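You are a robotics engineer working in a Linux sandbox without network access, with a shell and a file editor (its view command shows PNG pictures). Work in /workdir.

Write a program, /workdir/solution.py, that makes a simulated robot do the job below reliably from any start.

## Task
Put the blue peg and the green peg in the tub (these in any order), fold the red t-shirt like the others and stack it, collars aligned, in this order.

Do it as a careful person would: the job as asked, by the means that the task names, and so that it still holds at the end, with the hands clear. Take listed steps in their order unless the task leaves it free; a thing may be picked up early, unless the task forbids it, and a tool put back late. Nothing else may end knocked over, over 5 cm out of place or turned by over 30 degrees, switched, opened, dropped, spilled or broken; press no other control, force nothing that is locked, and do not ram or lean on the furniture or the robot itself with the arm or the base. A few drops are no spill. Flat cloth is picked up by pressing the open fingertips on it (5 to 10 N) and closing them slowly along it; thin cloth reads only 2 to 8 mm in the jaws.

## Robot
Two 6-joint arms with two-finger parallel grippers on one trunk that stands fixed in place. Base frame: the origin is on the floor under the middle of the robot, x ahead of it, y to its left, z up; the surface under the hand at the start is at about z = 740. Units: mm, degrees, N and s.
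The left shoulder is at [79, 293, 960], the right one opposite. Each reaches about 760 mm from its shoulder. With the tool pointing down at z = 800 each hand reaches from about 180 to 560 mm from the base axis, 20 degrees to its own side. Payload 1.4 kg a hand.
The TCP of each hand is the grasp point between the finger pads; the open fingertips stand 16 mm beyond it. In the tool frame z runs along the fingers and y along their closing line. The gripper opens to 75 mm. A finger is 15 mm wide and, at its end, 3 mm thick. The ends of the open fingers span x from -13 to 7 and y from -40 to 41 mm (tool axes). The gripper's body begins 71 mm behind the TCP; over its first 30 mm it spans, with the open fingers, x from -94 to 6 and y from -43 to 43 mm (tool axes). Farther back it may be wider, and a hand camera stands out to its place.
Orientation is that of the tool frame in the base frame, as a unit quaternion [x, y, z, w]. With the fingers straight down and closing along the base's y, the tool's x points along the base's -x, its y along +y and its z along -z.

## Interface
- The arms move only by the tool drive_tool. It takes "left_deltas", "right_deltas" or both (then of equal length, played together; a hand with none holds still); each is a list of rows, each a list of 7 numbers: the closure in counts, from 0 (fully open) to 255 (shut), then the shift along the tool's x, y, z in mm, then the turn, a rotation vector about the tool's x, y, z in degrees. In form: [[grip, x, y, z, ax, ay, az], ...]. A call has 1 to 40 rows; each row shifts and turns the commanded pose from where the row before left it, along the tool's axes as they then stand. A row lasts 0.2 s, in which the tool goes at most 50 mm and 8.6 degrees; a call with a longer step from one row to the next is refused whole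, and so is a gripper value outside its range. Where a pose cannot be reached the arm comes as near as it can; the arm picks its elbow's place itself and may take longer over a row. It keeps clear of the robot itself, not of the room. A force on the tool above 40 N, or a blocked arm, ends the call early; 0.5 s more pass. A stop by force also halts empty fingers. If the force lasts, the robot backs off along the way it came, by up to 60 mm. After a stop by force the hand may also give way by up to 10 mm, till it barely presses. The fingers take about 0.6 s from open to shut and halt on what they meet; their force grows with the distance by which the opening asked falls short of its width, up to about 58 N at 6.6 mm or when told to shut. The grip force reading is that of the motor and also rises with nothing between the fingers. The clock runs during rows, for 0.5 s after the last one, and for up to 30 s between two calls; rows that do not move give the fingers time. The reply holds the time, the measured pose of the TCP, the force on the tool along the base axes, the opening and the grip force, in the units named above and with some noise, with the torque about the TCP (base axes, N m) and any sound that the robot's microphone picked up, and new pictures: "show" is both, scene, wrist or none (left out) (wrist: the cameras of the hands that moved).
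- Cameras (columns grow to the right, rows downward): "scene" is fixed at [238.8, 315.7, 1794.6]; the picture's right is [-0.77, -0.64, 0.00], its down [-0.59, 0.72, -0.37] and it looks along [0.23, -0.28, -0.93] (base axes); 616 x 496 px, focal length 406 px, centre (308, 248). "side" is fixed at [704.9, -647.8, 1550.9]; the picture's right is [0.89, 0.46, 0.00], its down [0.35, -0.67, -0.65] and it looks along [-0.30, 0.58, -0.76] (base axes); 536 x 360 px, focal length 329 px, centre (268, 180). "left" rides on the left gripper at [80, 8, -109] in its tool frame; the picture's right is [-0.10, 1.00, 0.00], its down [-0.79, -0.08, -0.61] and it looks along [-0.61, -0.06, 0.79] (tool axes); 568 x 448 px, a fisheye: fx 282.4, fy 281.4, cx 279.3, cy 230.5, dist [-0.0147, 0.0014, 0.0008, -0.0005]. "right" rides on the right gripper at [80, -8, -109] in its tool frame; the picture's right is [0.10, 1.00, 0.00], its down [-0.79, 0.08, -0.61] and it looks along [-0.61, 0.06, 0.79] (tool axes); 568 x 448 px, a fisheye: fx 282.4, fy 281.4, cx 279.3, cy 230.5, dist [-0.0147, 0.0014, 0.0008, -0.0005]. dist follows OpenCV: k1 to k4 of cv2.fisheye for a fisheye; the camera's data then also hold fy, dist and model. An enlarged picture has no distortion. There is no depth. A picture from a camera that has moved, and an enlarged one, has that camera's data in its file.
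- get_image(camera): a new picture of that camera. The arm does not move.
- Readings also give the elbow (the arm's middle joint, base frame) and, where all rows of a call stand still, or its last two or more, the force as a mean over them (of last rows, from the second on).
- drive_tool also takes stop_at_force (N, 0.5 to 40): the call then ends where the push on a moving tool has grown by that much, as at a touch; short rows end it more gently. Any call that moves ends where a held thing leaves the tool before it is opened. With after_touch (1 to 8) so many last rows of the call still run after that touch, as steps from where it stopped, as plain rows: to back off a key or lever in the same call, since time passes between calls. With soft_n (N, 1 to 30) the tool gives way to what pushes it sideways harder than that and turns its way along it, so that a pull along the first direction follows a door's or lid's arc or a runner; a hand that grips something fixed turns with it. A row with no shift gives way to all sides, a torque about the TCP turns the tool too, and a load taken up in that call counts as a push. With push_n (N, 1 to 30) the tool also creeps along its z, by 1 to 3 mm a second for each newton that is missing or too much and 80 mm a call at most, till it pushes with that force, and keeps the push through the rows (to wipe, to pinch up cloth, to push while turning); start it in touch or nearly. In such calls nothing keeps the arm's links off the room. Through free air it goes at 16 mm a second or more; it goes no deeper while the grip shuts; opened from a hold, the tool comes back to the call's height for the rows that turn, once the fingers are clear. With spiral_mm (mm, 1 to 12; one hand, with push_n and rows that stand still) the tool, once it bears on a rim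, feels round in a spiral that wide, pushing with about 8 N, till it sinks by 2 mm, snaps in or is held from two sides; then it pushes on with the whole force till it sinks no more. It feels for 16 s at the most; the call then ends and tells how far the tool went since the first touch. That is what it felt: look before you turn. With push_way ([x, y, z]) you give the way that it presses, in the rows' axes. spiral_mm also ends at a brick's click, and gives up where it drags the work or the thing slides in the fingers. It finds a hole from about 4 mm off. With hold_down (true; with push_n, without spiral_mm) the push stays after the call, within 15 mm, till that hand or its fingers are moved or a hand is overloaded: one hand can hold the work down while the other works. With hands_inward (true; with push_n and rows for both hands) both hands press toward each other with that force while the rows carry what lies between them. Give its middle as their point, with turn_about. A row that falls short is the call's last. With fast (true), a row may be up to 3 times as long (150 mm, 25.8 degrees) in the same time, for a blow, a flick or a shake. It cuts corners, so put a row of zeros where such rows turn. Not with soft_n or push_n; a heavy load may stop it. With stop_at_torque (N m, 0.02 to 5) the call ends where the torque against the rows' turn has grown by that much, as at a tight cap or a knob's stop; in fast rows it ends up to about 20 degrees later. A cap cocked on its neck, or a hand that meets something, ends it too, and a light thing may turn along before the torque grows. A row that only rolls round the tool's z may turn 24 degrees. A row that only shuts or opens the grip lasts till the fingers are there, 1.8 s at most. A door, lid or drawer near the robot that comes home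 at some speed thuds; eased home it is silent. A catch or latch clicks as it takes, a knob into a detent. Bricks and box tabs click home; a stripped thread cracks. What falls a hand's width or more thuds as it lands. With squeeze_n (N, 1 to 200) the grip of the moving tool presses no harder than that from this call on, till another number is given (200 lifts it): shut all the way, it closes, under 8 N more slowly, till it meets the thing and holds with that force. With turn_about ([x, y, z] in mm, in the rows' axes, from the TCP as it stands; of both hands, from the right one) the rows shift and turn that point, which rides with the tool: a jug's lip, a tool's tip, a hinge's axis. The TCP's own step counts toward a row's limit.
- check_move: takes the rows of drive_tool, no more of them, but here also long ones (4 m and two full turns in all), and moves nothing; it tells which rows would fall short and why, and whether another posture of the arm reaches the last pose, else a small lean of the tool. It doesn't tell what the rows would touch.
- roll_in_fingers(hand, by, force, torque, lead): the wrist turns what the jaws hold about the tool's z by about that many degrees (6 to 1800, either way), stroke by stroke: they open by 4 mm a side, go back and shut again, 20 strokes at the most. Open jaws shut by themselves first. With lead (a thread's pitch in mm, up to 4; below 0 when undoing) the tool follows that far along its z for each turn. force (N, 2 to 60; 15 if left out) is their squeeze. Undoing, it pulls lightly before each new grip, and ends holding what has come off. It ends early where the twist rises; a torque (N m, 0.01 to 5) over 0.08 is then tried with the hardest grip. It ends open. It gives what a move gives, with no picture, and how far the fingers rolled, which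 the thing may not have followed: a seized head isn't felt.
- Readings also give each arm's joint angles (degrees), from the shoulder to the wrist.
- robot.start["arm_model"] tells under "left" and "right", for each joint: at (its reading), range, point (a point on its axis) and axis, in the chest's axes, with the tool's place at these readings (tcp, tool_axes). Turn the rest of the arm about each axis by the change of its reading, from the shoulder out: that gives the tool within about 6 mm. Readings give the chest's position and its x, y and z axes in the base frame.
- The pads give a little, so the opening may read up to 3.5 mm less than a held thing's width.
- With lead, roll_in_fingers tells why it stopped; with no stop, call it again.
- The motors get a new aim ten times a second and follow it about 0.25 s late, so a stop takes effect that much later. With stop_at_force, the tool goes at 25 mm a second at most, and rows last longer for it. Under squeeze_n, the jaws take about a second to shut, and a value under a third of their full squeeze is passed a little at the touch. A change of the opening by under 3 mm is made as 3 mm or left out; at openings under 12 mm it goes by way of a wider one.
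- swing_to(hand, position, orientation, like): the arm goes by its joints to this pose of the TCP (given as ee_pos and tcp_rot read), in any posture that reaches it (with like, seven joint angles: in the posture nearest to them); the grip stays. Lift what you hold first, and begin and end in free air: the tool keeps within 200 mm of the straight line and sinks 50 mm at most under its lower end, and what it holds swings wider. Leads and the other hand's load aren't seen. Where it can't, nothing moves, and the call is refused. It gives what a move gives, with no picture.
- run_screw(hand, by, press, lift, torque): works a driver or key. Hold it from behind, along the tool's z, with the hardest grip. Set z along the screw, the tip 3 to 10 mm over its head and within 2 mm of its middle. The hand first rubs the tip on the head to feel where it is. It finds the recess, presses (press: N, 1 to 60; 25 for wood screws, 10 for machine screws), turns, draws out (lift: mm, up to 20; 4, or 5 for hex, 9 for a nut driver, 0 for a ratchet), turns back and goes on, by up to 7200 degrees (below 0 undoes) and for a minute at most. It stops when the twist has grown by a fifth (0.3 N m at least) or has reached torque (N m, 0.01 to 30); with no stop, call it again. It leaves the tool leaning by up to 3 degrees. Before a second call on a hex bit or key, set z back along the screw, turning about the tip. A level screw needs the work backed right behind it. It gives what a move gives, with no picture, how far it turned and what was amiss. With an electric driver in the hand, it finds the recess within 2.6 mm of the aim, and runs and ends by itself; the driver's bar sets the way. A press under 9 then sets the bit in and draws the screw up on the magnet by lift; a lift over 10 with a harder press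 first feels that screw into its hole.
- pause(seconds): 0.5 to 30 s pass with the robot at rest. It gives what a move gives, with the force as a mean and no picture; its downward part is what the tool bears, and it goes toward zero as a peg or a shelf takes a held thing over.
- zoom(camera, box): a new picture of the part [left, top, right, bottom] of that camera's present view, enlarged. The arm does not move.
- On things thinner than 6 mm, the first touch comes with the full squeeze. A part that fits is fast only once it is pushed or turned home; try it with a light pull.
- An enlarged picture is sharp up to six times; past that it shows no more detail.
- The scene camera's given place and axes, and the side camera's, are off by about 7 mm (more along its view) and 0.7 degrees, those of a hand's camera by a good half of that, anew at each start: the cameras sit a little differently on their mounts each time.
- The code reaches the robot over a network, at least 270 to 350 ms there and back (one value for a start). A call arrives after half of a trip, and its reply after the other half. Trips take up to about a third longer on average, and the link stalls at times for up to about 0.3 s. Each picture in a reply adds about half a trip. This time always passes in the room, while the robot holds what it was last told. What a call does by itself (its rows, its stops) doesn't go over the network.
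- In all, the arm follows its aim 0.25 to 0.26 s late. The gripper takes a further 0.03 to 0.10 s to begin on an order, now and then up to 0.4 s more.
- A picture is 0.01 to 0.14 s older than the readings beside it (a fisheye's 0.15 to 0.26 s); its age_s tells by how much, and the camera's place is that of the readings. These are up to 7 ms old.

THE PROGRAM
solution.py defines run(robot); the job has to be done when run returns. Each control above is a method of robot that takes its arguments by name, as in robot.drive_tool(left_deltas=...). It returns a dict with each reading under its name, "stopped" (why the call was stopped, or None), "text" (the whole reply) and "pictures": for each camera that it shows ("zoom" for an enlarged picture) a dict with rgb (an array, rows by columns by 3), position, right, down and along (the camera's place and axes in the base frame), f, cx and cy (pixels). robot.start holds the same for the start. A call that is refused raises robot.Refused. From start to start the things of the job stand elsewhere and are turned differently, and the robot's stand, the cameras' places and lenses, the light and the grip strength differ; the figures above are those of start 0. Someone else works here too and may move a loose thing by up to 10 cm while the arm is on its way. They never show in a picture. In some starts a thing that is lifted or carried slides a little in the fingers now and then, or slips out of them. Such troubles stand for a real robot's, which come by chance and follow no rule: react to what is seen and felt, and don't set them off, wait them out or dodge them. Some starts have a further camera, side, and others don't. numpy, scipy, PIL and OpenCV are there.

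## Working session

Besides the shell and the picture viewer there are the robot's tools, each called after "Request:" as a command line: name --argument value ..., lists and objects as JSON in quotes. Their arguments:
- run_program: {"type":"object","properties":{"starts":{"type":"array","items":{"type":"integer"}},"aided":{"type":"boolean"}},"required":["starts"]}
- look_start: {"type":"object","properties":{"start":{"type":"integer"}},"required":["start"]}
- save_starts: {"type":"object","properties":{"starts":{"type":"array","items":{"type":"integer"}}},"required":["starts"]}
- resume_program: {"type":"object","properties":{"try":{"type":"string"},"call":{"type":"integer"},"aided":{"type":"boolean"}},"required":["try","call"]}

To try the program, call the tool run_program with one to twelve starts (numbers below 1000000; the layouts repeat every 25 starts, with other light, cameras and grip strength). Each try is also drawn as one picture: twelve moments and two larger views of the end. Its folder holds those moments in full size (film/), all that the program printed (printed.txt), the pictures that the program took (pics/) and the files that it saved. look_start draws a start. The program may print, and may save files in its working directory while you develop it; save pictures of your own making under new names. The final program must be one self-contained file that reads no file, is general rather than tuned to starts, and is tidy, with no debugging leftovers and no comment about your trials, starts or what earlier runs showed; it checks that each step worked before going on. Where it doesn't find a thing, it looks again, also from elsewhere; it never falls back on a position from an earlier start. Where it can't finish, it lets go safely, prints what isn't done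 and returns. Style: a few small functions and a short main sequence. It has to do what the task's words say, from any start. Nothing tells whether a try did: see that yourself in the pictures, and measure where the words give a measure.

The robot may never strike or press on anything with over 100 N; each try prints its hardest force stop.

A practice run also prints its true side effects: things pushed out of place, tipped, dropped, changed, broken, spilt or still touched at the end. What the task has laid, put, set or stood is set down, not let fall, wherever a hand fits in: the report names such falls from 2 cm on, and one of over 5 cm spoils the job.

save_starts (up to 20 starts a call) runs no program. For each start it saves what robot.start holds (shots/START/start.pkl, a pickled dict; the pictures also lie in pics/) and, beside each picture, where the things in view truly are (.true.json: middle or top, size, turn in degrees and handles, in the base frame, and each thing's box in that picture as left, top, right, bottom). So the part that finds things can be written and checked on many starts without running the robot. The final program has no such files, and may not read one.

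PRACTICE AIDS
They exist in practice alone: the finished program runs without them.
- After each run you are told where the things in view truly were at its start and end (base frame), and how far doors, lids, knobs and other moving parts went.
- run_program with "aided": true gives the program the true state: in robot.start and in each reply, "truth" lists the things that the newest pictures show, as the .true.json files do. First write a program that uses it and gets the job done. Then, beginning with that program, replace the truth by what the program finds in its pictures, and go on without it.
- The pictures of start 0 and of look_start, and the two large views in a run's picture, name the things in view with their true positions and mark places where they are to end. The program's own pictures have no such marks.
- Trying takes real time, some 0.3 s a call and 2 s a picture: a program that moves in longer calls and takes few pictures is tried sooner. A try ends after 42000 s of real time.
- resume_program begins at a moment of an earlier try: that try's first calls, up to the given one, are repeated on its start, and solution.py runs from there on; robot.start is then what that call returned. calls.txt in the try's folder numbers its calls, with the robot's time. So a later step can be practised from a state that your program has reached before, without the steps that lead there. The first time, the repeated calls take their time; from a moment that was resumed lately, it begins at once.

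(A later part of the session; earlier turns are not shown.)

```bash
cd /workdir/fin && cat b_pegs.py c_fold.py
```

```text
# ---------------------------------------------------------------- pegs

PEG_LENGTH, PEG_HEIGHT, PEG_GAP, PEG_SQUEEZE = 82.0, 15.0, 50.0, 15
TUB_SIZE, TUB_RIM, TUB_FLOOR = np.array([130.0, 100.0]), TABLE + 50, TABLE + 4
CARRY, CLOTH_CLEARANCE = TUB_RIM + 30, 8.0
BETWEEN_ARMS = np.array([400.0, 0.0])


def cloth_near(picture, measure, level, place):
    return np.mean(measure(top_view(picture, place, 40, TABLE + 10, 2.0)[0]) > level) > 0.1


def find_peg(picture, colour, centre=MIDDLE, radius=650, tolerance=2.2):
    """Frame along the peg of this colour, or None."""
    rgb, places = top_view(picture, centre, radius + 50, TABLE + PEG_HEIGHT / 2, 1.5)
    strength, best = tint(rgb, colour), (tolerance, None)
    for level in (0.35, 0.25, 0.17, 0.1, 0.0, -0.2):
        _, labels, stats, _ = cv2.connectedComponentsWithStats((strength > level).astype(np.uint8))
        for label in np.flatnonzero((stats[:, 4] > 200) & (stats[:, 2:4].max(1) < 75)):
            blob = (labels == label).astype(np.uint8)
            ring = cv2.dilate(blob, np.ones((15, 15))) - cv2.dilate(blob, np.ones((7, 7)))
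            own, around = np.percentile(strength[blob > 0], 80), np.percentile(strength[ring > 0], 80)
            points = places[blob > 0]
            frame, size = boxed(points, bearing(np.linalg.svd(points - points.mean(0), full_matrices=False)[2][0]))
            misfit = abs(size[0] - PEG_LENGTH) / 8 + abs(size[1] - 26) / 12 + max(0, 0.3 - own + around) * 8
            near = np.linalg.norm(frame.origin - centre) < radius and 150 < frame.origin[0] < 850
            if misfit < best[0] and own > 0.08 and near and not cloth_near(picture, yellowness, 0.28, frame.origin):
                best = misfit, frame
    return best[1]


def find_tub(picture, centre=MIDDLE, radius=550):
    """Frame along the tub, known by its bright rim, or None."""
    rgb, places = top_view(picture, centre, radius + 90, TUB_RIM, 2.0)
    light = np.log(cv2.GaussianBlur(rgb.astype(np.float32), (0, 0), 0.7).min(2) + 10)
    seen = cv2.erode((rgb.max(2) > 12).astype(np.uint8), np.ones((7, 7)))
    slopes = np.dstack(np.gradient(light)) * seen[..., None]
    slopes = (slopes / (np.linalg.norm(slopes, axis=2, keepdims=True) + 0.03)).astype(np.float32)
    grid, best = np.dstack(np.mgrid[-90:91:2, -90:91:2]), (0.38, None)
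    for yaw in range(-180, 0, 3):
        corner = np.abs(Frame([0, 0], yaw).local(grid)) - TUB_SIZE / 2 + 20
        outside = np.linalg.norm(np.maximum(corner, 0), axis=2) + np.minimum(corner.max(2), 0) - 20
        rim = np.exp(-((outside + 1.5) / 3) ** 2) + 0.7 / (1 + np.exp(np.clip(outside, -30, 30)))
        pattern = np.dstack(np.gradient(rim)).astype(np.float32)
        match = cv2.matchTemplate(slopes, pattern, cv2.TM_CCORR) / np.linalg.norm(pattern, axis=2).sum()
        row, column = np.unravel_index(match.argmax(), match.shape)
        if match[row, column] > best[0]:
            best = match[row, column], Frame(places[row + 45, column + 45], yaw)
    return best[1]


def lies_in(tub, picture, colour):
    rgb, places = top_view(picture, tub.origin, 80, TUB_FLOOR + PEG_HEIGHT, 1.0)
    inside = (np.abs(tub.local(places)) < TUB_SIZE / 2).all(2) & (rgb.max(2) > 40)
    return np.count_nonzero((tint(rgb, colour) > 0.15) & inside) > 200


def low_tip(xy, floor, frame, gap):
    """The fingertips' place at which the lower one just clears the floor."""
    return at(xy, floor + 2 + gap / 2 * abs(frame[2, 1]) + 8 * abs(frame[2, 0]))


def grip_axes(arm, xy, yaw, spare=0, veer=0):
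    """Tool axes for working at a place or a little beyond it, with the jaws closing across a direction."""
    heading = bearing(xy - arm.base)
    return arm.least_lean([at(xy, TABLE), at(xy + spare * along(heading), CARRY + 10)], yaw, heading + veer)


def peg_axes(arm, peg):
    """Tool axes and opening for a peg. Far out the jaws stay level, and turn a crosswise peg as they close."""
    across, choices = peg.yaw - bearing(peg.origin - arm.base), []
    for turn, veer in product(across * np.array([0, 0.2, 0.4]), repeat=2):
        with suppress(Trouble):
            frame = grip_axes(arm, peg.origin, peg.yaw - turn, veer=veer)
            choices.append((abs(frame[2, 1]) + frame[2, 2] / 2 + abs(turn) / 250, frame, PEG_GAP + abs(turn) / 2))
    if not choices:
        raise Trouble(f"the {arm.name} hand cannot reach the peg")
    return min(choices, key=lambda choice: choice[0])[1:]


def check_peg_held(arm):
    if arm.width < 6:
        raise Trouble("the peg is not in the jaws")


def rise_off_cloth(rig, arm, tip):
    """Lift the fingertips till they are clear of the cloth they touch. Gives how far their goal had to rise."""
    clear, rise = arm.pose()[0][2] + CLOTH_CLEARANCE, 0.0
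    for _ in range(5):
        missing = clear - arm.pose()[0][2]
        if missing < 1.5:
            return rise
        rise += missing
        rig.move(arm, dict(tip=tip + rise * UP, press=0.0, rows=2), dict(rows=1))
    raise Trouble("the fingertips do not come clear of the cloth")


def take_peg(rig, arm, colour, peg):
    """Grip a peg across its middle and lift it. Gives its axis in the tool's frame."""
    rig.approach(arm, peg.origin)
    for _ in range(4):
        expected = peg.headed_near(bearing(peg.origin - arm.base))
        frame, gap = peg_axes(arm, expected)
        above = at(peg.origin, TABLE + 300 * (1 + frame[2, 2])) - 85 * frame[:, 2]
        picture = rig.peek(arm, dict(tip=above, frame=frame, gap=gap))
        peg = find_peg(picture, colour, peg.origin, 130, 3.2)
        if peg is None:
            raise Trouble(f"the {colour} peg is not where it was seen")
        if peg.agrees_with(expected):
            break
    frame, gap = peg_axes(arm, peg.headed_near(expected.yaw))
    floor = TABLE + rig.touch_down({arm: dict(tip=low_tip(peg.origin, TABLE, frame, gap), frame=frame, gap=gap)})[arm]
    place = peg.origin + arm.shortfall()[:2] / 2
    if cloth_near(picture, redness, 0.24, peg.origin):
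        floor += rise_off_cloth(rig, arm, low_tip(place, floor, frame, gap))
    rig.move(arm, dict(tip=low_tip(place, floor, frame, gap), press=0.0, rows=2),
             dict(tip=low_tip(place, floor, frame, 22), gap=SHUT, rows=4), dict(rows=3), squeeze_n=PEG_SQUEEZE)
    rig.move(arm, dict(tip=at(peg.origin, CARRY), step=20))
    check_peg_held(arm)
    return frame.T @ unit(np.cross(frame[:, 1], UP))


def set_down(rig, arm, tip, frame):
    """Lower the held peg from above this place, let it go and rise again."""
    rig.move(arm, dict(tip=at(tip, CARRY), frame=frame, step=30), dict(rows=1), dict(tip=tip + 14 * UP, step=12))
    check_peg_held(arm)
    rig.move(arm, dict(tip=tip + arm.shortfall(), step=6), dict(rows=1), dict(gap=34.0, rows=2), dict(rows=2))
    rig.move(arm, dict(tip=at(tip, CARRY), step=15), squeeze_n=200)


def pass_across(rig, arm, colour, peg):
    """Lay a peg where the other hand can take it."""
    take_peg(rig, arm, colour, peg)
    turn = bearing(BETWEEN_ARMS - arm.base) - bearing(peg.origin - arm.base)
    frame = spin(UP * np.radians(turn)) @ arm.goal["frame"]
    set_down(rig, arm, low_tip(BETWEEN_ARMS, CLOTH + 4, frame, 34), frame)
    rig.retreat(arm)


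def tub_pose(arm, tub, floor, axis):
    """The lowest pose of the hand at which peg and fingers fit into the tub's opening."""
    fingers = [[x, y * (20 + back / 4), -back] for back in range(0, 90, 5)
               for x, y in product((7, -13 - 0.93 * back), (-1, 1))]
    peg = [axis * end * PEG_LENGTH / 2 + [0, side, 0] for end, side in product((-1, 1), (-12, 12))]
    poses = []
    for turn, spare in product((0, -12, 12, -25, 25), (0, 12, 25)):
        with suppress(Trouble):
            frame = grip_axes(arm, tub.origin, tub.yaw + turn, spare)
            points = np.array(peg + fingers) @ frame.T
            for height in np.arange(floor + 5 - points[:, 2].min(), TUB_RIM, 2):
                box, size = boxed(points[height + points[:, 2] < TUB_RIM + 4, :2], tub.yaw)
                if (size < TUB_SIZE - 24).all():
                    if arm.reaches(at(tub.origin - box.origin, CARRY + 20), frame, elbow=28):
                        poses.append((at(tub.origin - box.origin, height), frame))
                    break
    if not poses:
        raise Trouble("the hand does not fit into the tub")
    return min(poses, key=lambda pose: pose[0][2])


def put_in_tub(rig, arm, colour, peg, tub, floor):
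    """Lay a peg in the tub. Tells whether it is then seen there."""
    axis = take_peg(rig, arm, colour, peg)
    for _ in range(4):
        heading = bearing(tub.origin - arm.base)
        expected = tub.headed_near(heading)
        tip, frame = tub_pose(arm, expected, floor, axis)
        picture = rig.peek(arm, dict(tip=at(arm.base + 400 * along(heading), CARRY + 30), frame=attitude(heading),
                                     step=30), dict(tip=at(tip, CARRY + 20), frame=frame, step=30))
        check_peg_held(arm)
        tub = find_tub(picture, tub.origin, 130) or find_tub(rig.look(tub.origin, 250), tub.origin, 150) or tub
        if tub.agrees_with(expected):
            break
    set_down(rig, arm, *tub_pose(arm, tub.headed_near(expected.yaw), floor, axis))
    picture = rig.peek(arm, dict(tip=arm.way_up()))
    rig.park(arm)
    return lies_in(tub, picture, colour)


def stow_peg(rig, colour, floor):
    """Get a peg into the tub, on top of what lies there up to this height."""
    for _ in range(7):
        try:
            peg = rig.find(lambda picture: find_peg(picture, colour), f"the {colour} peg")
            tub = rig.find(find_tub, "the tub")
            if (np.abs(tub.local(peg.origin)) < TUB_SIZE / 2 + 5).all():
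                return
            near, far = sorted(rig.arms, key=lambda arm: np.linalg.norm(tub.origin - arm.base))
            if peg.origin[1] * far.side > 0 and np.linalg.norm(peg.origin - near.base) > 520:
                pass_across(rig, far, colour, peg)
            elif put_in_tub(rig, near, colour, peg, tub, floor):
                return
        except Trouble as trouble:
            let_go_safely(rig, trouble)
    raise Trouble(f"the {colour} peg is not in the tub")


# ---------------------------------------------------------------- folding

COLLAR_X, SHOULDER_GRIP_LEAST_X = 207.0, 237.0  # in reach, and clear of the robot's own base
BITE, SHOULDER_BITE = 42.0, 38.0  # how much cloth a pinch gathers
HEM_GRIP = 54.0  # from the hem
HEM_DRAG = 8.0  # how far stroking it flat drags a turned hem along
SHOULDER_SPREAD = 7.0  # how far each shoulder's fold rolls outward while the packet is carried
SHOULDER_GRIP_MOST_V, SHOULDER_PITCH, SHOULDER_TOE = 85.0, 24, 10
HOIST, COLLAR_OVERSHOOT, COLLAR_VEER = 275.0, 37.0, 18.0


class Shirt:
    """The red t-shirt: its measures when flat, and its frame and outline as last seen."""

    def __init__(self, rig):
        self.outline = find_red(rig, MIDDLE, 400, CLOTH)
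        self.frame, self.tolerance = shirt_frame(self.outline), 25
        u, v = self.half_outline(1).T
        v = np.abs(v)
        self.length = np.median(u[(u > 0.9 * u.max()) & (v < 120)])
        self.half = np.median(v[(u > 0.6 * self.length) & (u < 0.9 * self.length)])
        sleeve = np.c_[u, v][v > self.half + 15]
        self.cuff = sleeve[sleeve[:, 1].argmax()], sleeve[(sleeve @ [1, 0.3]).argmax()]

    def half_outline(self, side):
        """The outline in the shirt's frame, with v counted toward this side."""
        return self.frame.local(self.outline) * [1, side]

    def look(self, rig, marks):
        """See the shirt anew, knowing it by those parts of its outline that have kept their shape."""
        self.outline = find_red(rig, self.frame.world(self.length / 2, 0), 340, CLOTH + 2)
        self.frame = follow(self.frame, marks, self.outline)

    def check_unmoved(self, picture):
        """Raise if a hand's camera sees the shirt elsewhere. A doubt that comes again must be a greater one."""
        seen = on_plane(picture, edge_pixels(picture), CLOTH + 2)
        seen = seen[np.linalg.norm(seen - picture["position"][:2], axis=1) < 280]
        if len(seen) > 100 and np.median(cKDTree(self.outline).query(seen)[0]) > self.tolerance:
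            self.tolerance += 12
            raise Trouble("the red t-shirt is not where it was seen")


def nearer_arm(rig, *places):
    return min(rig.arms, key=lambda arm: max(np.linalg.norm(place - arm.base) for place in places))


def jaws_at(inner, outward, frame, gap, floor, **more):
    """A key with one fingertip on the floor at inner, and the other one outward of it."""
    return dict(tip=at(inner + outward * gap / 2, floor + 7 * abs(frame[2, 0])), frame=frame, gap=gap, **more)


def slide_into_reach(rig):
    """Draw the flat shirt along under the fingertips till both its ends can be worked on."""
    for _ in range(2):
        shirt = Shirt(rig)
        off_centre = np.clip(abs(shirt.frame.world(shirt.length, 0)[1]) - 55, 0, 45)
        pull = COLLAR_X + abs(shirt.frame.yaw) - off_centre / 3 - shirt.frame.origin[0]
        if off_centre / 6 - 12 < pull < 4:
            return shirt
        pull += 6 if pull > 0 else -12
        stage = {}
        for arm in rig.arms:
            place = shirt.frame.world(80 if pull < 0 else shirt.length - 50, 115 * arm.side)
            frame = arm.least_lean([at(place, TABLE + 60), at(place + [pull, 0], TABLE + 30)], 0)
            stage[arm] = jaws_at(place, np.zeros(2), frame, 50.0, CLOTH)
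            rig.approach(arm, place)
        rig.together(raised(stage, 55))
        errors = rig.touch_down(stage)
        rig.together({arm: dict(tip=stage[arm]["tip"] + [pull, 0, errors[arm]], press=3.0, step=7) for arm in stage},
                     dict.fromkeys(stage, {}),
                     {arm: dict(tip=stage[arm]["tip"] + [pull, 0, 30], press=0.0, step=15) for arm in stage})
        rig.retreat(*stage)
    return Shirt(rig)


def pinch_edges(rig, shirt, edges, depth=BITE, spare=20):
    """Gather edges (arm: place, outward direction, tool axes) against the inner fingers. Gives the depth."""
    def stage(gap, **more):
        return {arm: jaws_at(edge - bite * outward, outward, frame, gap, floors[arm], **more)
                for arm, (edge, outward, frame) in edges.items()}

    for arm, (edge, _, _) in edges.items():
        rig.approach(arm, edge)
    for deeper, thickness in ((0, 1.75), (6, 1.4), (12, 1.0)):
        bite, gap, floors = depth + deeper, depth + deeper + spare, dict.fromkeys(edges, TABLE + 2)
        pictures = rig.together(raised(stage(gap), 55), dict.fromkeys(edges, SETTLE), show="wrist")["pictures"]
        for arm in edges:
            shirt.check_unmoved(mounted(pictures[arm.name], arm, arm.reading, arm.q))
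        floors = {arm: TABLE + 2 + error for arm, error in rig.touch_down(stage(gap)).items()}
        rig.together(*[stage(gap * share, press=2.0) for share in np.linspace(7 / 8, 0, 8)],
                     stage(SHUT, rows=2), stage(SHUT, press=0.0))
        if all(arm.width > thickness for arm in edges):
            return bite
        rig.together(dict.fromkeys(edges, dict(gap=30.0, rows=2)),
                     {arm: dict(tip=arm.goal["tip"] + 30 * UP) for arm in edges})
    raise Trouble("the cloth would not be pinched")


def release_cloth(rig, strokes):
    """Open the jaws, stroke along the cloth by so much, and withdraw."""
    def beyond(back, up, **more):
        ends = {arm: arm.goal["tip"] + stroke for arm, stroke in strokes.items()}
        return {arm: dict(tip=end + at(back * unit(arm.base - end[:2]), up), **more) for arm, end in ends.items()}

    rig.together(dict.fromkeys(strokes, dict(gap=26.0, rows=2)), dict.fromkeys(strokes, dict(rows=2)),
                 beyond(0, 0, step=12), beyond(10, 25, step=15), beyond(30, 55))
    rig.retreat(*strokes)


def turn_over(rig, arm, end, frame, rise, stroke):
    """Carry a pinched edge along an arc, let it go and stroke it flat."""
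    keys = []
    for angle in np.pi * np.linspace(0.1, 1, 10):
        key = blend(arm.goal, dict(arm.goal, tip=end, frame=frame), (1 - np.cos(angle)) / 2)
        keys.append(dict(key, tip=key["tip"] + UP * rise * np.sin(angle)))
    rig.move(arm, *keys, step=25)
    release_cloth(rig, {arm: stroke})


def fold_hem(rig, shirt, side, crease):
    """Turn the lower part of one side in."""
    outline = shirt.half_outline(side)
    outline = outline[outline[:, 0] > 0.55 * shirt.length]
    corner = outline[(outline @ [0.6, 1.0]).argmax()]

    def edge_point(distance):
        ring = outline[np.abs(np.linalg.norm(outline - corner, axis=1) - distance) < 4]
        return ring[(ring @ [-1, 0.3]).argmax()]

    yaw = shirt.frame.yaw + side * np.clip(0.6 * bearing(edge_point(15) - edge_point(65)), -5, 20)
    edge, outward = shirt.frame.world(*edge_point(HEM_GRIP) * [1, side]), along(yaw + 90 * side)
    across = 2 * crease - shirt.half + BITE + HEM_DRAG
    end = at(shirt.frame.world(shirt.length - HEM_GRIP, across * side), CLOTH + 12)
    stroke = at(45 * along(shirt.frame.yaw - 90 * side), 8)
    arm = nearer_arm(rig, edge, (end + stroke)[:2])
    first = arm.least_lean([at(edge - BITE * outward, CLOTH), at(edge, CLOTH + 50)], yaw)
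    last = arm.least_lean([end + stroke, end + 40 * UP], shirt.frame.yaw - 10 * side,
                          least=int(np.degrees(np.arccos(-first[2, 2]))))
    pinch_edges(rig, shirt, {arm: (edge, outward, first)})
    turn_over(rig, arm, end, last, 55, stroke)


def fold_sleeve(rig, shirt, side, crease):
    """Lay a sleeve over onto the back, which turns the upper part of that side in."""
    arm, outline = rig.left if side > 0 else rig.right, shirt.half_outline(side)
    upper, lower = shirt.cuff
    grip, turn = upper + 0.3 * (lower - upper), bearing(lower - upper)
    edge = shirt.frame.world(*(grip + outline[outline[:, 1].argmax()] - upper) * [1, side])
    before, after = shirt.frame.yaw + side * turn, shirt.frame.yaw - side * turn
    bite = pinch_edges(rig, shirt, {arm: (edge, along(before + 90 * side), attitude(before))})
    u, v = grip - bite * along(turn + 90)
    onto_other_sleeve = shirt.half_outline(-side)[:, 1].max() < shirt.half
    higher, short = (12, 3) if onto_other_sleeve else (0, 13)
    end = at(shirt.frame.world(u - higher, (2 * crease - v + short) * side), CLOTH + 14)
    stroke = at(55 * along(after - 90 * side), 4)
    last = arm.least_lean([end + 70 * UP, end + stroke], after, bearing(end[:2] - arm.base))
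    turn_over(rig, arm, end, last, 0.85 * (v - crease), stroke)


def fold_side(rig, shirt, side, crease):
    """Fold one side in along the line v = crease, till nothing is seen to stand out."""
    marks = shirt.frame.local(shirt.outline)[shirt.half_outline(side)[:, 1] < 55][::2]
    for _ in range(6):
        u, v = shirt.half_outline(side).T
        try:
            if v[u > 0.8 * shirt.length].max() > crease + 34:
                fold_hem(rig, shirt, side, crease)
            elif v.max() > crease + 74:
                fold_sleeve(rig, shirt, side, crease - SHOULDER_SPREAD)
            else:
                return
        except Trouble as trouble:
            let_go_safely(rig, trouble)
        shirt.look(rig, marks)
    raise Trouble("a side of the red t-shirt is not folded in")


def shoulder_axes(arm, frame, pitch, roll=0.0, toe=0.0):
    return attitude(frame.yaw - (90 + toe) * arm.side, pitch, roll * arm.side)


def shoulder_hold(frame, grips, u, height, pitch=SHOULDER_PITCH, roll=0.0):
    """A stage that holds the shoulders taut, so far along the frame and so high over the table."""
    stage = {}
    for arm, grip in grips.items():
        tip = at(frame.world(*(grip + [u, 8 * arm.side])), TABLE + height)
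        choices = [shoulder_axes(arm, frame, pitch + more, roll) for more in range(0, 22, 3)]
        axes = next((axes for axes in choices if arm.reaches(tip, axes, elbow=24)), choices[-1])
        stage[arm] = dict(tip=tip, frame=axes, step=25)
    return stage


def shoulder_point(shirt, side, margin):
    """Where to pinch a shoulder seam, so far inside the strip's edge, in the shirt's frame."""
    u, v = shirt.half_outline(side).T
    widest = v[(u > 35) & (u < 60)].max()
    across = np.clip(widest - margin, min(70, widest - 9), SHOULDER_GRIP_MOST_V)
    return np.array([u[np.abs(v - across) < 4].min(), across * side])


def grip_shoulders(rig, shirt):
    """Pinch both shoulders. Gives a frame between the grips, their places in it, and the length beyond them."""
    for margin in (14, 12, 9):
        points = {arm: shoulder_point(shirt, arm.side, margin) for arm in rig.arms}
        middle = np.mean(list(points.values()), axis=0)
        frame, grips = shirt.frame.moved(*middle), {arm: point - middle for arm, point in points.items()}
        room = min(frame.world(*grip)[0] for grip in grips.values()) - SHOULDER_GRIP_LEAST_X
        edges = {arm: (frame.world(*grip), -along(frame.yaw - SHOULDER_TOE * arm.side),
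                       shoulder_axes(arm, frame, SHOULDER_PITCH, toe=SHOULDER_TOE)) for arm, grip in grips.items()}
        try:
            for arm in grips:
                rig.approach(arm, shirt.frame.world(100, 230 * arm.side))
            rig.together(shoulder_hold(frame, grips, 45, 100))
            bite = pinch_edges(rig, shirt, edges, SHOULDER_BITE, np.clip(2 * room + SHOULDER_BITE, -6, 14))
            rig.together(shoulder_hold(frame, grips, bite, 60))
            if all(arm.width > 0.8 for arm in grips):
                return frame.moved(bite, 0), grips, shirt.length - middle[0] - bite
            rig.together(shoulder_hold(frame, grips, bite / 2, 20))
            raise Trouble("a shoulder slipped out of the jaws")
        except Trouble as trouble:
            let_go_safely(rig, trouble)
            shirt.look(rig, shirt.frame.local(shirt.outline)[::2])
    raise Trouble("the shoulders of the red t-shirt would not be pinched")


def find_hem(rig, frame, expected):
    """The middle of the strip's hem in this frame, as far as the hands leave it in view."""
    picture = rig.look(frame.world(*expected), 200)
    u, v = (frame.local(on_plane(picture, red_contour(picture), CLOTH)) - expected).T
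    end = np.max(u[np.abs(v) < 50], initial=-99)
    if abs(end) > 30:
        return expected
    v = v[np.abs(u - end) < 25]
    return expected + [end, (v.min() + v.max()) / 2 if np.ptp(v) > 145 else 0.0]


def fold_collar(rig, shirt, top_sleeve):
    """Hoist the strip by its shoulders and swing its upper half over the lower one. Gives the packet's frame.

    The sleeve that was folded last dangles on its own side; the swing veers off that side to lay its cuff well inside.
    """
    frame, grips, hanging = grip_shoulders(rig, shirt)
    rig.together(shoulder_hold(frame, grips, -10, HOIST, 30))
    u, v = frame.local(shirt.outline).T
    v, half = v[u > u.max() - 40], shirt.length / 2
    hem = find_hem(rig, frame, np.array([hanging - 0.66 * HOIST, (v.min() + v.max()) / 2]))
    crease = Frame(frame.world(hem[0] - half, 0), frame.yaw + bearing([half, hem[1]]))
    radius = hanging - half + COLLAR_OVERSHOOT
    rig.together(*[shoulder_hold(crease.moved(0, -top_sleeve * COLLAR_VEER * np.sin(2 * angle)), grips,
                                 radius * np.sin(angle), 30 + (radius - 22) * np.cos(angle),
                                 30 - 4 * angle, -6.37 * angle) for angle in np.linspace(0.2, np.pi / 2, 7)])
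    release_cloth(rig, dict.fromkeys(grips, np.zeros(3)))
    return crease.moved(half / 2, 0)


class Packet:
    """The folded shirt on the table: the frame at the middle of its crease, and its measures."""

    def __init__(self, rig, expected):
        place = centroid(find_red(rig, expected.origin, 400, CLOTH))
        outline = find_red(rig, place, 240, TABLE + 14)
        box, _ = squared(outline, expected.yaw)
        u, v = box.local(outline).T
        crease = np.percentile(u[(u < 0) & (np.abs(v) < 60)], 30)
        beside = np.abs(u - crease - 80) < 45
        left, right = np.median(v[beside & (v > 0)]), np.median(v[beside & (v < 0)])
        self.frame, self.length, self.width = box.moved(crease, (left + right) / 2), u.max() - crease, left - right
        self.middle = self.frame.moved(self.length / 2, 0)
        self.to_collar = min(u[np.abs(v - tip) < 23].max() for tip in (-47, 47)) - crease

    def check_size(self, size):
        if np.abs([self.length, self.width] - size).max() > 55:
            raise Trouble(f"the folded t-shirt measures {self.length:.0f} by {self.width:.0f} mm")


def brush_collar(rig, packet, height):
    """Stroke a collar end that has flopped back forward again."""
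    start, end = (at(packet.frame.world(packet.length + u, 0), TABLE + height) for u in (-105, 45))
    arm = nearer_arm(rig, start[:2], end[:2])
    frame = arm.least_lean([start, end, end + 50 * UP], packet.frame.yaw)
    rig.approach(arm, start[:2])
    rig.move(arm, dict(tip=start + 60 * UP, frame=frame, gap=OPEN), dict(tip=start, step=12),
             dict(tip=end, step=10), dict(tip=end + 50 * UP, step=15))
    rig.retreat(arm)


def fold_shirt(rig):
    """Fold the shirt to the size of those on the pile. Gives the frame at the packet's middle."""
    size = Pile(rig).size
    if area(find_red(rig, MIDDLE, 400, CLOTH)) < 3 * size.prod():
        raise Trouble("the red t-shirt does not lie spread out")
    shirt = slide_into_reach(rig)
    first = -1 if shirt.frame.world(shirt.length, 0)[1] > 0 else 1
    for side in (first, -first):
        fold_side(rig, shirt, side, size[1] / 2)
    packet = Packet(rig, fold_collar(rig, shirt, -first))
    for height, too_short in ((30, 7), (26, 12)):
        if packet.to_collar < size[0] - too_short:
            brush_collar(rig, packet, height)
            packet = Packet(rig, packet.middle)
    packet.check_size(size)
    return packet.middle
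```

```bash
cd /workdir/fin && cat d_stack.py; cat harness.py full.py stk.py lay.py
```

```text
# ---------------------------------------------------------------- stacking

PILE_TOP = TABLE + 42
HAND_CAMERA = np.array([80.0, 0.0, -109.0])
CAMERA_LEAST_X, CAMERA_LEAST_Z, PAT_LEAST_X, CREASE_LEAST_X = 190.0, 895.0, 240.0, 166.0  # clear of the robot's base
HOLD_U, HOLD_DEPTH = 75, 37.0  # from the packet's crease, and from its sides
SCOOP_TILT, SCOOP_GAP, LANDING_TILT, LANDING_REAR, NEAR_SPLAY = 66, 50.0, 74, 25, -25
HANG, SWEEP, SKIM = 230.0, 180.0, 35.0


def yellow_outline(picture, centre=np.array([330.0, 0.0]), radius=650):
    """The outline of the shirt on top of the pile, or None."""
    rgb, places = top_view(picture, centre, radius, PILE_TOP - 8, 2.0)
    glare = np.maximum(0, rgb[..., 0] / 500 - 0.4)
    strength = (yellowness(rgb) + glare) * (rgb.max(2) > 45) * (np.abs(places[..., 0] - 350) < 230)
    level = (cv2.blur(strength, (45, 45)).max() + np.median(strength[strength > 0])) / 2
    pixels = largest_contour(cv2.morphologyEx((strength > level).astype(np.uint8), cv2.MORPH_OPEN, np.ones((3, 3))))
    outline = places[pixels[:, 1], pixels[:, 0]]
    return outline if area(outline) > 10000 else None


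def view_from_above(rig, place):
    arm, tip = nearer_arm(rig, place), at(place, 990)
    rig.approach(arm, place)
    frame = arm.least_lean([tip], 90 * arm.side, bearing(place - arm.base))
    picture = rig.peek(arm, dict(tip=tip, frame=frame, gap=OPEN))
    rig.park(arm)
    return picture


class Pile:
    """The top folded shirt: the frame at its middle, headed toward its collar, and its size."""

    def __init__(self, rig):
        for _ in range(3):
            self.viewpoint = centroid(rig.find(yellow_outline, "the pile"))
            outline = yellow_outline(view_from_above(rig, self.viewpoint), self.viewpoint, 260)
            if outline is not None:
                break
        else:
            raise Trouble("the pile is not where it was seen")
        frame, self.size = max((squared(outline, yaw) for yaw in (0, 90)), key=lambda box: box[1][0])
        u, v = frame.local(outline).T
        if (np.abs(v) + u).max() > (np.abs(v) - u).max() + 4:  # the corners at the collar end are the blunter ones
            frame = Frame(frame.origin, wrap(frame.yaw + 180))
        self.frame = self.frame_in_hand_view = frame
        seen = yellow_outline(rig.look(frame.origin, 220), frame.origin, 200)
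        if seen is not None:
            self.frame = Frame(follow(frame, frame.local(outline), seen).origin, frame.yaw)

    def red_on_top(self, rig):
        """The red t-shirt's outline in the pile's frame, seen from where the pile was measured."""
        outline = red_outline(view_from_above(rig, self.viewpoint), PILE_TOP + 14)
        if outline is None:
            raise Trouble("the red t-shirt is not seen on the pile")
        return self.frame_in_hand_view.local(outline)


def within_reach(arm, *keys, room=0.0):
    """Whether the arm reaches these keys with its camera clear of the robot's base, with so much room to spare."""
    def clear(key):
        tcp, axes = arm.reading_at(key["tip"], key["frame"])
        x, _, z = tcp + axes @ HAND_CAMERA
        return x > CAMERA_LEAST_X + room or z > CAMERA_LEAST_Z + room

    return all(arm.reaches(key["tip"], key["frame"], elbow=24) and clear(key) for key in keys)


class Carry:
    """How both hands take the packet by its sides, from its crease frame on the table to the one on the pile.

    The hand far from the pile lets go at the frame release, and the near hand draws the packet on to goal.
    A hand's splay is its turn from square to the packet's side; rear lifts the hand's front edge.
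    """

    def __init__(self, rig, packet, crease, room):
        self.near, self.far = rig.arms if crease.origin[1] > 0 else rig.arms[::-1]
        self.packet, self.half = packet.frame, packet.width / 2
        self.depth = dict.fromkeys(rig.arms, HOLD_DEPTH)
        self.first_splay, self.last_splay = dict.fromkeys(rig.arms, 0), dict.fromkeys(rig.arms, NEAR_SPLAY)
        self.plan_landing(crease)
        self.first_splay = {arm: self.plan_scoop(arm, room) for arm in rig.arms}

    def hold(self, arm, frame, splay, floor, tilt, gap=SHUT, back=0.0, out=0.0, rear=0.0, **more):
        """A key with the fingers pointing in from the side, the lower one on the floor at the grip or back from it."""
        outward = frame.yaw + 90 * arm.side + splay * self.far.side
        angle, spread = np.radians(tilt), max(gap, 10) / 2
        place = frame.world(self.u, (self.half - self.depth[arm] + out) * arm.side)
        place += along(outward) * (back / np.cos(np.radians(splay)) - spread * np.cos(angle))
        axes = spin(at(along(outward), 0) * np.radians(rear * arm.side))
        axes = axes @ leaning(wrap(outward + 90, 180), outward + 180, tilt)
        return dict(tip=at(place, floor + (3 + spread) * np.sin(angle)), gap=gap, frame=axes, **more)

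    def far_hold(self, frame, floor, share=1.0, stretch=0.0, **more):
        """The far hand's key, a share of the way from scooping to landing; stretched, it reaches farther."""
        splay = self.first_splay[self.far] * (1 - share) + self.last_splay[self.far] * share
        tilt = SCOOP_TILT * (1 - share) + LANDING_TILT * share
        return self.hold(self.far, frame, splay + 15 * stretch, floor, tilt + 10 * stretch, **more)

    def near_hold(self, frame, floor, share=1.0, rear=0.0, landed=False, **more):
        """The near hand's key, as flat as its reach allows; once landed, with room to draw out."""
        def key(tilt, out):
            return self.hold(self.near, frame, splay, floor, tilt, out=out, rear=0.6 * rear * tilt / 50, **more)

        splay = self.first_splay[self.near] * (1 - share) + self.last_splay[self.near] * share
        outs = (-2, 53) if landed else (-4,)
        tilts = range(int(58 - 8 * share), 0, -3)
        return key(next((t for t in tilts if within_reach(self.near, *(key(t, out) for out in outs))), 0), outs[0])

    def stage(self, frame, floor, stretch=0.0, landed=False, **more):
        return {self.near: self.near_hold(frame, floor, landed=landed, **more),
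                self.far: self.far_hold(frame, floor, stretch=stretch, **more)}

    def plan_landing(self, crease):
        """Choose the grips, the far hand's splay and the frames release and goal, as that hand's reach allows.

        What its reach falls short is made up by the near hand's draw and by a shallower grip.
        """
        def awkwardness(choice):
            return np.sum(((np.array(choice) - [HOLD_U, 0, 0, 0]) / [8, 6, 22, 30]) ** 2) + min(choice[2], 12) / 25

        choices = product(range(HOLD_U, 110, 5), range(0, 30, 5), range(0, 120, 6), range(-40, 45, 5))
        for self.u, ahead, short, self.last_splay[self.far] in sorted(choices, key=awkwardness):
            shallower = np.clip(short - 10, 0, 8)
            self.depth[self.far], draw, self.goal = HOLD_DEPTH - shallower, short - shallower, crease.moved(ahead, 0)
            self.release = self.goal.moved(draw * (115 - self.u) / 70, draw * self.far.side)
            low = self.far_hold(self.release, PILE_TOP + 8)
            skimming = self.far_hold(self.release, PILE_TOP + SKIM, rear=LANDING_REAR)
            if within_reach(self.far, low, skimming, room=5) and self.plan_sweep(crease):
                return
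        raise Trouble(f"the {self.far.name} hand cannot reach the pile")

    def plan_sweep(self, crease):
        """Seek a frame high over the pile's front from which the packet can be laid down nearly straight backward."""
        ahead, self.high = SWEEP - self.u - crease.local(self.release.origin)[0], PILE_TOP + HANG - self.u
        for aside, self.stretch in product((0, 10, 20), (0, 0.5, 1)):
            self.over = self.release.moved(ahead, aside * self.far.side)
            if within_reach(self.far, self.far_hold(self.over, self.high, stretch=self.stretch, rear=LANDING_REAR)):
                return True
        return False

    def plan_scoop(self, arm, room):
        """The splay nearest to its last one at which a hand gets under the packet."""
        for splay in sorted(range(-25, 40, 5), key=lambda splay: abs(splay - self.last_splay[arm])):
            if within_reach(arm, *(self.hold(arm, self.packet, splay, TABLE + height, SCOOP_TILT, SCOOP_GAP, back)
                                   for height, back in ((0, 0), (0, 60), (90, 60))), room=room):
                return splay
        raise Trouble(f"the {arm.name} hand cannot get under the folded t-shirt")


def check_packet_held(rig):
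    if min(arm.width for arm in rig.arms) < 2:
        raise Trouble("the folded t-shirt is not in both hands")


def scoop_up(rig, carry):
    """Slide the lower fingers under the packet's sides and shut the jaws."""
    def stage(height, back, gap=SCOOP_GAP, **more):
        return {arm: carry.hold(arm, carry.packet, splay, floors[arm] + height, SCOOP_TILT, gap, back, **more)
                for arm, splay in carry.first_splay.items()}

    floors, outside = dict.fromkeys(rig.arms, TABLE), HOLD_DEPTH + 24
    for arm, key in stage(0, outside + 120).items():
        rig.approach(arm, key["tip"][:2] + [50, 0])
    rig.together(stage(90, outside))
    floors = {arm: TABLE + error for arm, error in rig.touch_down(stage(0, outside)).items()}
    rig.together(stage(10, outside, press=0.0), stage(1, outside - 4, step=4), stage(1, 0, step=7), stage(1, 0))
    rig.together(stage(1, 0, SHUT, rows=6), stage(1, 0, SHUT, rows=3), squeeze_n=25)
    check_packet_held(rig)


def carry_over(rig, carry):
    """Bring the packet over the pile and lay it down backward, which draws its hanging collar end out."""
    over, stretch, release, rear = carry.over, carry.stretch, carry.release, LANDING_REAR
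    rig.together(carry.stage(carry.packet.moved(0, -2 * carry.far.side), carry.high - 45, share=0, step=12),
                 *[carry.stage(carry.packet.toward(over, share), carry.high, stretch * share ** 3,
                               share=share, rear=rear * share, step=25) for share in (0.25, 0.5, 0.75, 1)])
    check_packet_held(rig)
    rig.together(carry.stage(over.toward(release, 0.1), carry.high - 25, stretch, rear=rear, step=12),
                 carry.stage(over.toward(release, 0.75), PILE_TOP + SKIM + 5, stretch / 2, rear=rear, step=10),
                 carry.stage(release, PILE_TOP + SKIM, rear=rear, step=10),
                 carry.stage(release, PILE_TOP + 22, landed=True, rear=rear / 3, step=6))


def lay_off(rig, carry, arm, frame):
    """Draw one side of the landed packet on to this frame, set it down, and slide the fingers out sideways."""
    def key(share, floor):
        return carry.stage(carry.release.toward(frame, share), floor, landed=True)[arm]

    lift = np.linalg.norm(frame.origin - carry.release.origin) / 2
    with suppress(Trouble):  # a hand that stops short this close over the pile lets go where it is
        rig.move(arm, key(0.2, PILE_TOP + 20 + lift), key(0.85, PILE_TOP + 20 + lift), key(1, PILE_TOP + 20), step=6)
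        rig.move(arm, key(1, PILE_TOP + 8 + arm.shortfall()[2]), step=6)
    axes = arm.goal["frame"]
    opened = arm.goal["tip"] + 8 * axes[:, 1] * np.sign(axes[:, 1] @ [0, -arm.side, 1])
    steeper = spin([np.radians(25 if arm is carry.near else 0) * arm.side, 0, 0]) @ axes
    rig.move(arm, dict(tip=opened, gap=26.0, rows=3), dict(rows=2),
             dict(tip=opened + [3, 52 * arm.side, 10], step=10),
             dict(tip=opened + [3, 76 * arm.side, 20], frame=steeper, step=12), squeeze_n=200)


def place_on_pile(rig, packet, pile, room):
    """Take the packet in both hands, and lay it with its middle on that of the pile."""
    crease = pile.frame.moved(6 - max(packet.length, pile.size[0] + 4) / 2, 4 * np.sign(pile.frame.origin[1]))
    carry = Carry(rig, packet, crease.moved(np.clip(CREASE_LEAST_X - crease.origin[0], 0, 7), 0), room)
    scoop_up(rig, carry)
    carry_over(rig, carry)
    lay_off(rig, carry, carry.far, carry.release)
    lay_off(rig, carry, carry.near, carry.goal)
    rig.retreat(*rig.arms)


def pat_flat(rig, pile):
    """Press the air out of the top shirt with the open fingertips."""
    arm = nearer_arm(rig, pile.origin)
    rig.approach(arm, pile.origin)
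    for u, v in ((25, 42), (25, -42), (-30, -42), (-30, 42), (-85, 42), (-85, -42)):
        place = np.maximum(pile.world(u, v), [PAT_LEAST_X, -np.inf])
        stage = {arm: dict(tip=at(place, PILE_TOP + 12), frame=attitude(pile.yaw), gap=56.0, press=0.0)}
        rig.together(raised(stage, 50))
        rig.touch_down(stage)
        rig.together(raised(stage, 50), step=12)
    rig.retreat(arm)


def check_stacked(rig, pile):
    outline = pile.red_on_top(rig)
    overhang = np.r_[-outline.min(0), outline.max(0)] - np.tile(pile.size / 2, 2)
    print("overhang at the crease, right, collar and left edges (mm):", overhang.round())
    if max(np.abs(overhang).max(), np.abs(overhang[:2] + overhang[2:]).max()) > 25:
        raise Trouble("the red t-shirt does not lie square on the pile")


def stack_shirt(rig, folded):
    """Move the folded shirt from its place on the table onto the pile."""
    for room in (20, 30, 40):
        pile, packet = Pile(rig), Packet(rig, folded)
        packet.check_size(pile.size)
        try:
            place_on_pile(rig, packet, pile, room)
        except Trouble as trouble:
            let_go_safely(rig, trouble)
        folded = Frame(centroid(find_red(rig, (folded.origin + pile.frame.origin) / 2, 450, CLOTH)), packet.frame.yaw)
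        if np.linalg.norm(folded.origin - pile.frame.origin) < 100:
            pat_flat(rig, pile.frame)
            return check_stacked(rig, pile)
    raise Trouble("the red t-shirt is not on the pile")


# ---------------------------------------------------------------- the job

def run(robot):
    rig = Rig(robot)
    to_do = ["blue peg into the tub", "green peg into the tub", "fold the red t-shirt", "stack it neatly"]
    try:
        calibrate(rig)
        stow_peg(rig, "blue", TUB_FLOOR)
        print("done:", to_do.pop(0))
        stow_peg(rig, "green", TUB_FLOOR + 12)
        print("done:", to_do.pop(0))
        folded = fold_shirt(rig)
        print("done:", to_do.pop(0))
        stack_shirt(rig, folded)
        print("done:", to_do.pop(0))
    except Exception as trouble:
        let_go_safely(rig, trouble)
        print("not done:", "; ".join(to_do))


# ---- development harness
import pickle, base64, sys, traceback
np.set_printoptions(precision=0, suppress=True, linewidth=200)
def say(*a):
    with open('log.txt', 'a') as f: print(*a, file=f)
WATCH = set()
_play = Rig.play
def _logged(self, rows, options):
    f = sys._getframe(1)
    while f.f_code.co_name in ('together', 'peek', 'move', '_split'): f = f.f_back
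    tag = f.f_code.co_name
    goals = {arm: arm.goal for arm in rows}
    try:
        return _play(self, rows, options)
    finally:
        r = self.last
        odd = [l for l in r['text'].split('\n') if not l.startswith(('time_s', 'left_', 'right_', 'chest', 'left joints', 'right joints'))]
        if odd: say('TEXT', odd)
        for arm, g in goals.items():
            tip, fr = arm.pose()
            say(f"{r['time_s']:6.1f}", tag, arm.name[0], 'goal', g['tip'], 'off', tip - g['tip'], 'rot', np.degrees(turn_between(g['frame'], fr)), 'F', np.array(r[arm.name + '_wrist_force']), 'w', arm.width, 'q', np.degrees(arm.q), r['stopped'] or '')
        if tag in WATCH: snap(self, np.mean([a.goal['tip'] for a in self.arms], 0) if len(rows) > 1 else list(rows)[0].goal['tip'], tag)
Rig.play = _logged
_take = Rig.take
def _kept(self, reply):
    if 'text' in reply: self.last = reply
    return _take(self, reply)
Rig.take = _kept
COUNT = [0]
def snap(rig, c, tag, rad=210):
    ims = []
    for name, p in rig.cameras.items():
        px = project(p, np.array([at(np.array(c[:2]) + rad * along(a), z) for a in range(0, 360, 30) for z in (760, max(800, c[2]))]))
        size = np.array(p['rgb'].shape[1::-1]); box = np.r_[np.clip(px.min(0), 0, size - 20), np.clip(px.max(0), 20, size)]
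        im = rig.robot.zoom(camera=name, box=[int(b) for b in box])['pictures']['zoom']['rgb']
        cv2.imwrite(f'w{COUNT[0]:02d}_{name}_{tag}.png', im[:, :, ::-1])
    COUNT[0] += 1
def dump(rig, name, **more):
    start = dict(rig.robot.start); start['pictures'] = {k: dict(p, rgb=p['rgb'].shape) for k, p in start['pictures'].items()}
    pickle.dump(dict(scene_error=rig.scene_error, start=start, arms=[(a.joint_error, a.camera_error, a.command, a.goal['gap']) for a in rig.arms], **more), open(name + '.pkl', 'wb'))
def restore(robot, blob):
    st = pickle.loads(base64.b64decode(blob)); now = robot.start
    start = {**st['start'], **{k: v for k, v in now.items() if k != 'pictures'}}
    start['pictures'] = {k: dict(p, rgb=np.zeros(p['rgb'], np.uint8)) for k, p in st['start']['pictures'].items()}
    robot.start = start
    rig = Rig(robot); rig.scene_error = st['scene_error']
    rig.cameras = {k: p for k, p in start['pictures'].items() if k in ('scene', 'side')}
    for a, (j, c, _, _) in zip(rig.arms, st['arms']):
        a.joint_error, a.camera_error = j, c
        a.restart(a.reading_at(at(a.base + 300 * along(80 * a.side), 960), attitude(80 * a.side)), 26.0 if a.width < 50 else OPEN)
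    rig.parked = set(rig.arms)
    return rig, st
import sys,os,json,traceback,time
import numpy as np,cv2
from cmp import load,Mock,YEL,PILES
class M(Mock):
    def render(s,p):
        p=super().render(p); S=s.S; im=p['rgb']
        def poly(f,a,b,z,c,r=0):
            q=np.array([f.world(x*(a-r)+r*np.cos(t),y*(b-r)+r*np.sin(t)) for k,(x,y) in enumerate(((1,1),(-1,1),(-1,-1),(1,-1))) for t in np.linspace(k*np.pi/2,(k+1)*np.pi/2,6)])
            d=np.concatenate([np.linspace(a,b,6) for a,b in zip(q,np.roll(q,-1,0))]); cv2.fillPoly(im,[np.clip(S.project(p,np.c_[d,np.full(len(d),z)]),-5000,5000).round().astype(np.int32)],c)
        poly(s.tub,65,50,790,(240,240,235),20); poly(s.tub,61,46,790,(200,200,195),17)
        for k,f in s.pegs.items():
            if s.held.get(k) is None: poly(f,41,11,748,dict(blue=(50,90,200),green=(50,160,80))[k])
        return p
    def drive_tool(s,**k):
        r=super().drive_tool(**k); S=s.S; s.n+=1
        for h,a in s.arms.items():
            tip,R=a.pose()
            for c,f in s.pegs.items():
                if s.w[h]<8 and s.held.get(c) is None and np.linalg.norm(tip[:2]-f.origin)<15 and tip[2]<770: s.held[c]=h
                if s.held.get(c)==h and s.w[h]>30: s.held[c]=None; s.pegs[c]=S.Frame(tip[:2]+(15*s.tub.axes[1]*(1 if c=='blue' else -1) if tip[1]<-100 else 0),S.bearing(np.cross(R[:,1],S.UP)))
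        if s.n in s.stops: r['stopped']='force'
        return r
n=int(sys.argv[1]); os.chdir('/tmp'); S=load('/workdir/fin/final.py'); S.FRICTION_LAG*=0; S.LAG_PER_REACH*=0; S.STEADY_SAG*=0; S.STIFFNESS*=1e6
TT={t['name']:t for t in json.load(open(f'/workdir/shots/{n}/pics/000_scene.true.json'))['things']}; T=TT['red t-shirt']
nk=np.array(T['neck'][:2]); h=np.array(T['own_corners'])[:2,:2].mean(0); yaw=np.degrees(np.arctan2(*(h-nk)[::-1]))
m=M(S,n,S.Frame((nk[0]-12,nk[1]),yaw),S.Frame(PILES[n][:2],PILES[n][2])); m.tub=S.Frame((580,-380),70); m.pegs=dict(blue=S.Frame((560,330),30),green=S.Frame((400,400),100)); m.held={}; m.n=0; m.stops=eval(os.environ.get('STOPS','()'))
def after(name,fn):
    f=getattr(S,name)
    def g(*a,**k): r=f(*a,**k); fn(r,*a); return r
    setattr(S,name,g)
def hem(r,rig,sh,side,*a): m.stage[side]=1
def slv(r,rig,sh,side,*a): m.stage[side]=2
def col(*a): m.poly=m.shirt.world(170,0)+YEL*[.85,1]@m.shirt.axes*1.03; m.z=754
def br(*a): m.poly=m.shirt.world(170,0)+YEL@m.shirt.axes*1.03; print('brushed')
def stk(*a): m.poly=m.pile.origin+YEL@m.pile.axes*1.03; m.z=794
after('fold_hem',hem); after('fold_sleeve',slv); after('fold_collar',col); after('brush_collar',br); after('place_on_pile',stk); after('fit_errors',lambda r,*a:print('fit',r))
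lg=S.let_go_safely
def let(rig,t):
    if not isinstance(t,S.Trouble): traceback.print_exc()
    lg(rig,t)
S.let_go_safely=let
t=time.process_time(); S.run(m); print(m.n,m.warn,{k:m.tub.local(f.origin).round() for k,f in m.pegs.items()},round(time.process_time()-t))
import os,sys,traceback,numpy as np
from cmp import load,Mock,YEL
import lay
np.set_printoptions(precision=0,suppress=True,linewidth=200)
for n in range(25):
  for dx,room in ((0,20),):
    S=load('/workdir/fin/final.py'); S.FRICTION_LAG*=0; S.LAG_PER_REACH*=0; S.STEADY_SAG*=0; S.STIFFNESS*=1e6
    s=lay.shirt(n); m=Mock(S,n,s,S.Frame(lay.PILES[n][:2],lay.PILES[n][2])); rig=S.Rig(m); rig.park()
    pk=lay.R(); pk.frame=S.Frame((S.COLLAR_X+abs(s.yaw),s.origin[1]),s.yaw).moved(72+dx,0); pk.width=178; pk.length=235
    pl=lay.R(); pl.frame=m.pile; pl.size=np.array([219,181]); info=[]
    I=S.Carry.__init__
    def init(self,*a): I(self,*a); info.append((list(self.first_splay.values()),list(self.last_splay.values())))
    S.Carry.__init__=init
    worst=[0]; inv=S.Arm.inverse; C=S.Arm.commands
    def commands(self,goals):
        q=self.q
        for g in goals:
            q,miss=self.inverse(g['tip'],g['frame'],q)
            if miss>worst[0]: worst[:]=[round(miss,1),self.name,[f.name for f in traceback.extract_stack()][-4:-2]]
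        return C(self,goals)
    S.Arm.commands=commands
    W=S.Arm.way_up
    def way_up(self): p=W(self); info.append(p-self.goal['tip']); return p
    S.Arm.way_up=way_up
    try: S.place_on_pile(rig,pk,pl,room)
    except Exception as e: print('FAIL',n,e)
    print(n,*info,worst if worst[0]>1 else '',m.warn or '',end=' ')
  print()
import json,pickle,glob,numpy as np
from finals import S
def things(n):
    T={}
    for f in glob.glob(f'/workdir/shots/{n}/pics/*.true.json'): T.update({t['name']:t for t in json.load(open(f))['things']})
    return T
from cmp import PILES as P0
PILES=list(P0)
for n in range(13,25):
    t=things(n).get('folded yellow t-shirt'); PILES.append((*t['centre'][:2],S.wrap(t['yaw']+90,180)) if t else None)
class R: pass
def rig(n=0):
    r=R(); r.start=pickle.load(open(f'/workdir/shots/{n}/start.pkl','rb')); return S.Rig(r)
def shirt(n):
    T=things(n)['red t-shirt']; nk=np.array(T['neck'][:2]); h=np.array(T['own_corners'])[:2,:2].mean(0); return S.Frame((nk[0]-12,nk[1]),S.bearing(h-nk))
def plan(g,n,length=235,dx=0,room=20):
    s=shirt(n); pk=R(); pk.frame=S.Frame((S.COLLAR_X+abs(s.yaw),s.origin[1]),s.yaw).moved(72+dx,0); pk.width=178
    pile=S.Frame(PILES[n][:2],PILES[n][2]); crease=pile.moved(6-length/2,-4)
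    c=S.Carry(g,pk,crease.moved(np.clip(S.CREASE_LEAST_X-crease.origin[0],0,7),0),room); return c,pile,crease
if __name__=='__main__':
    np.set_printoptions(precision=0,suppress=True); g=rig()
    for n in range(25):
        if PILES[n] is None: print(n,None); continue
        c,pile,crease=plan(g,n); o,st=c.over,c.stretch
        print(n,PILES[n],'u',c.u,'goal',crease.local(c.goal.origin),'release',crease.local(c.release.origin),'over',crease.local(o.origin),st,'splay',list(c.first_splay.values()),list(c.last_splay.values()),'packet',c.packet.origin,round(c.packet.yaw))
```

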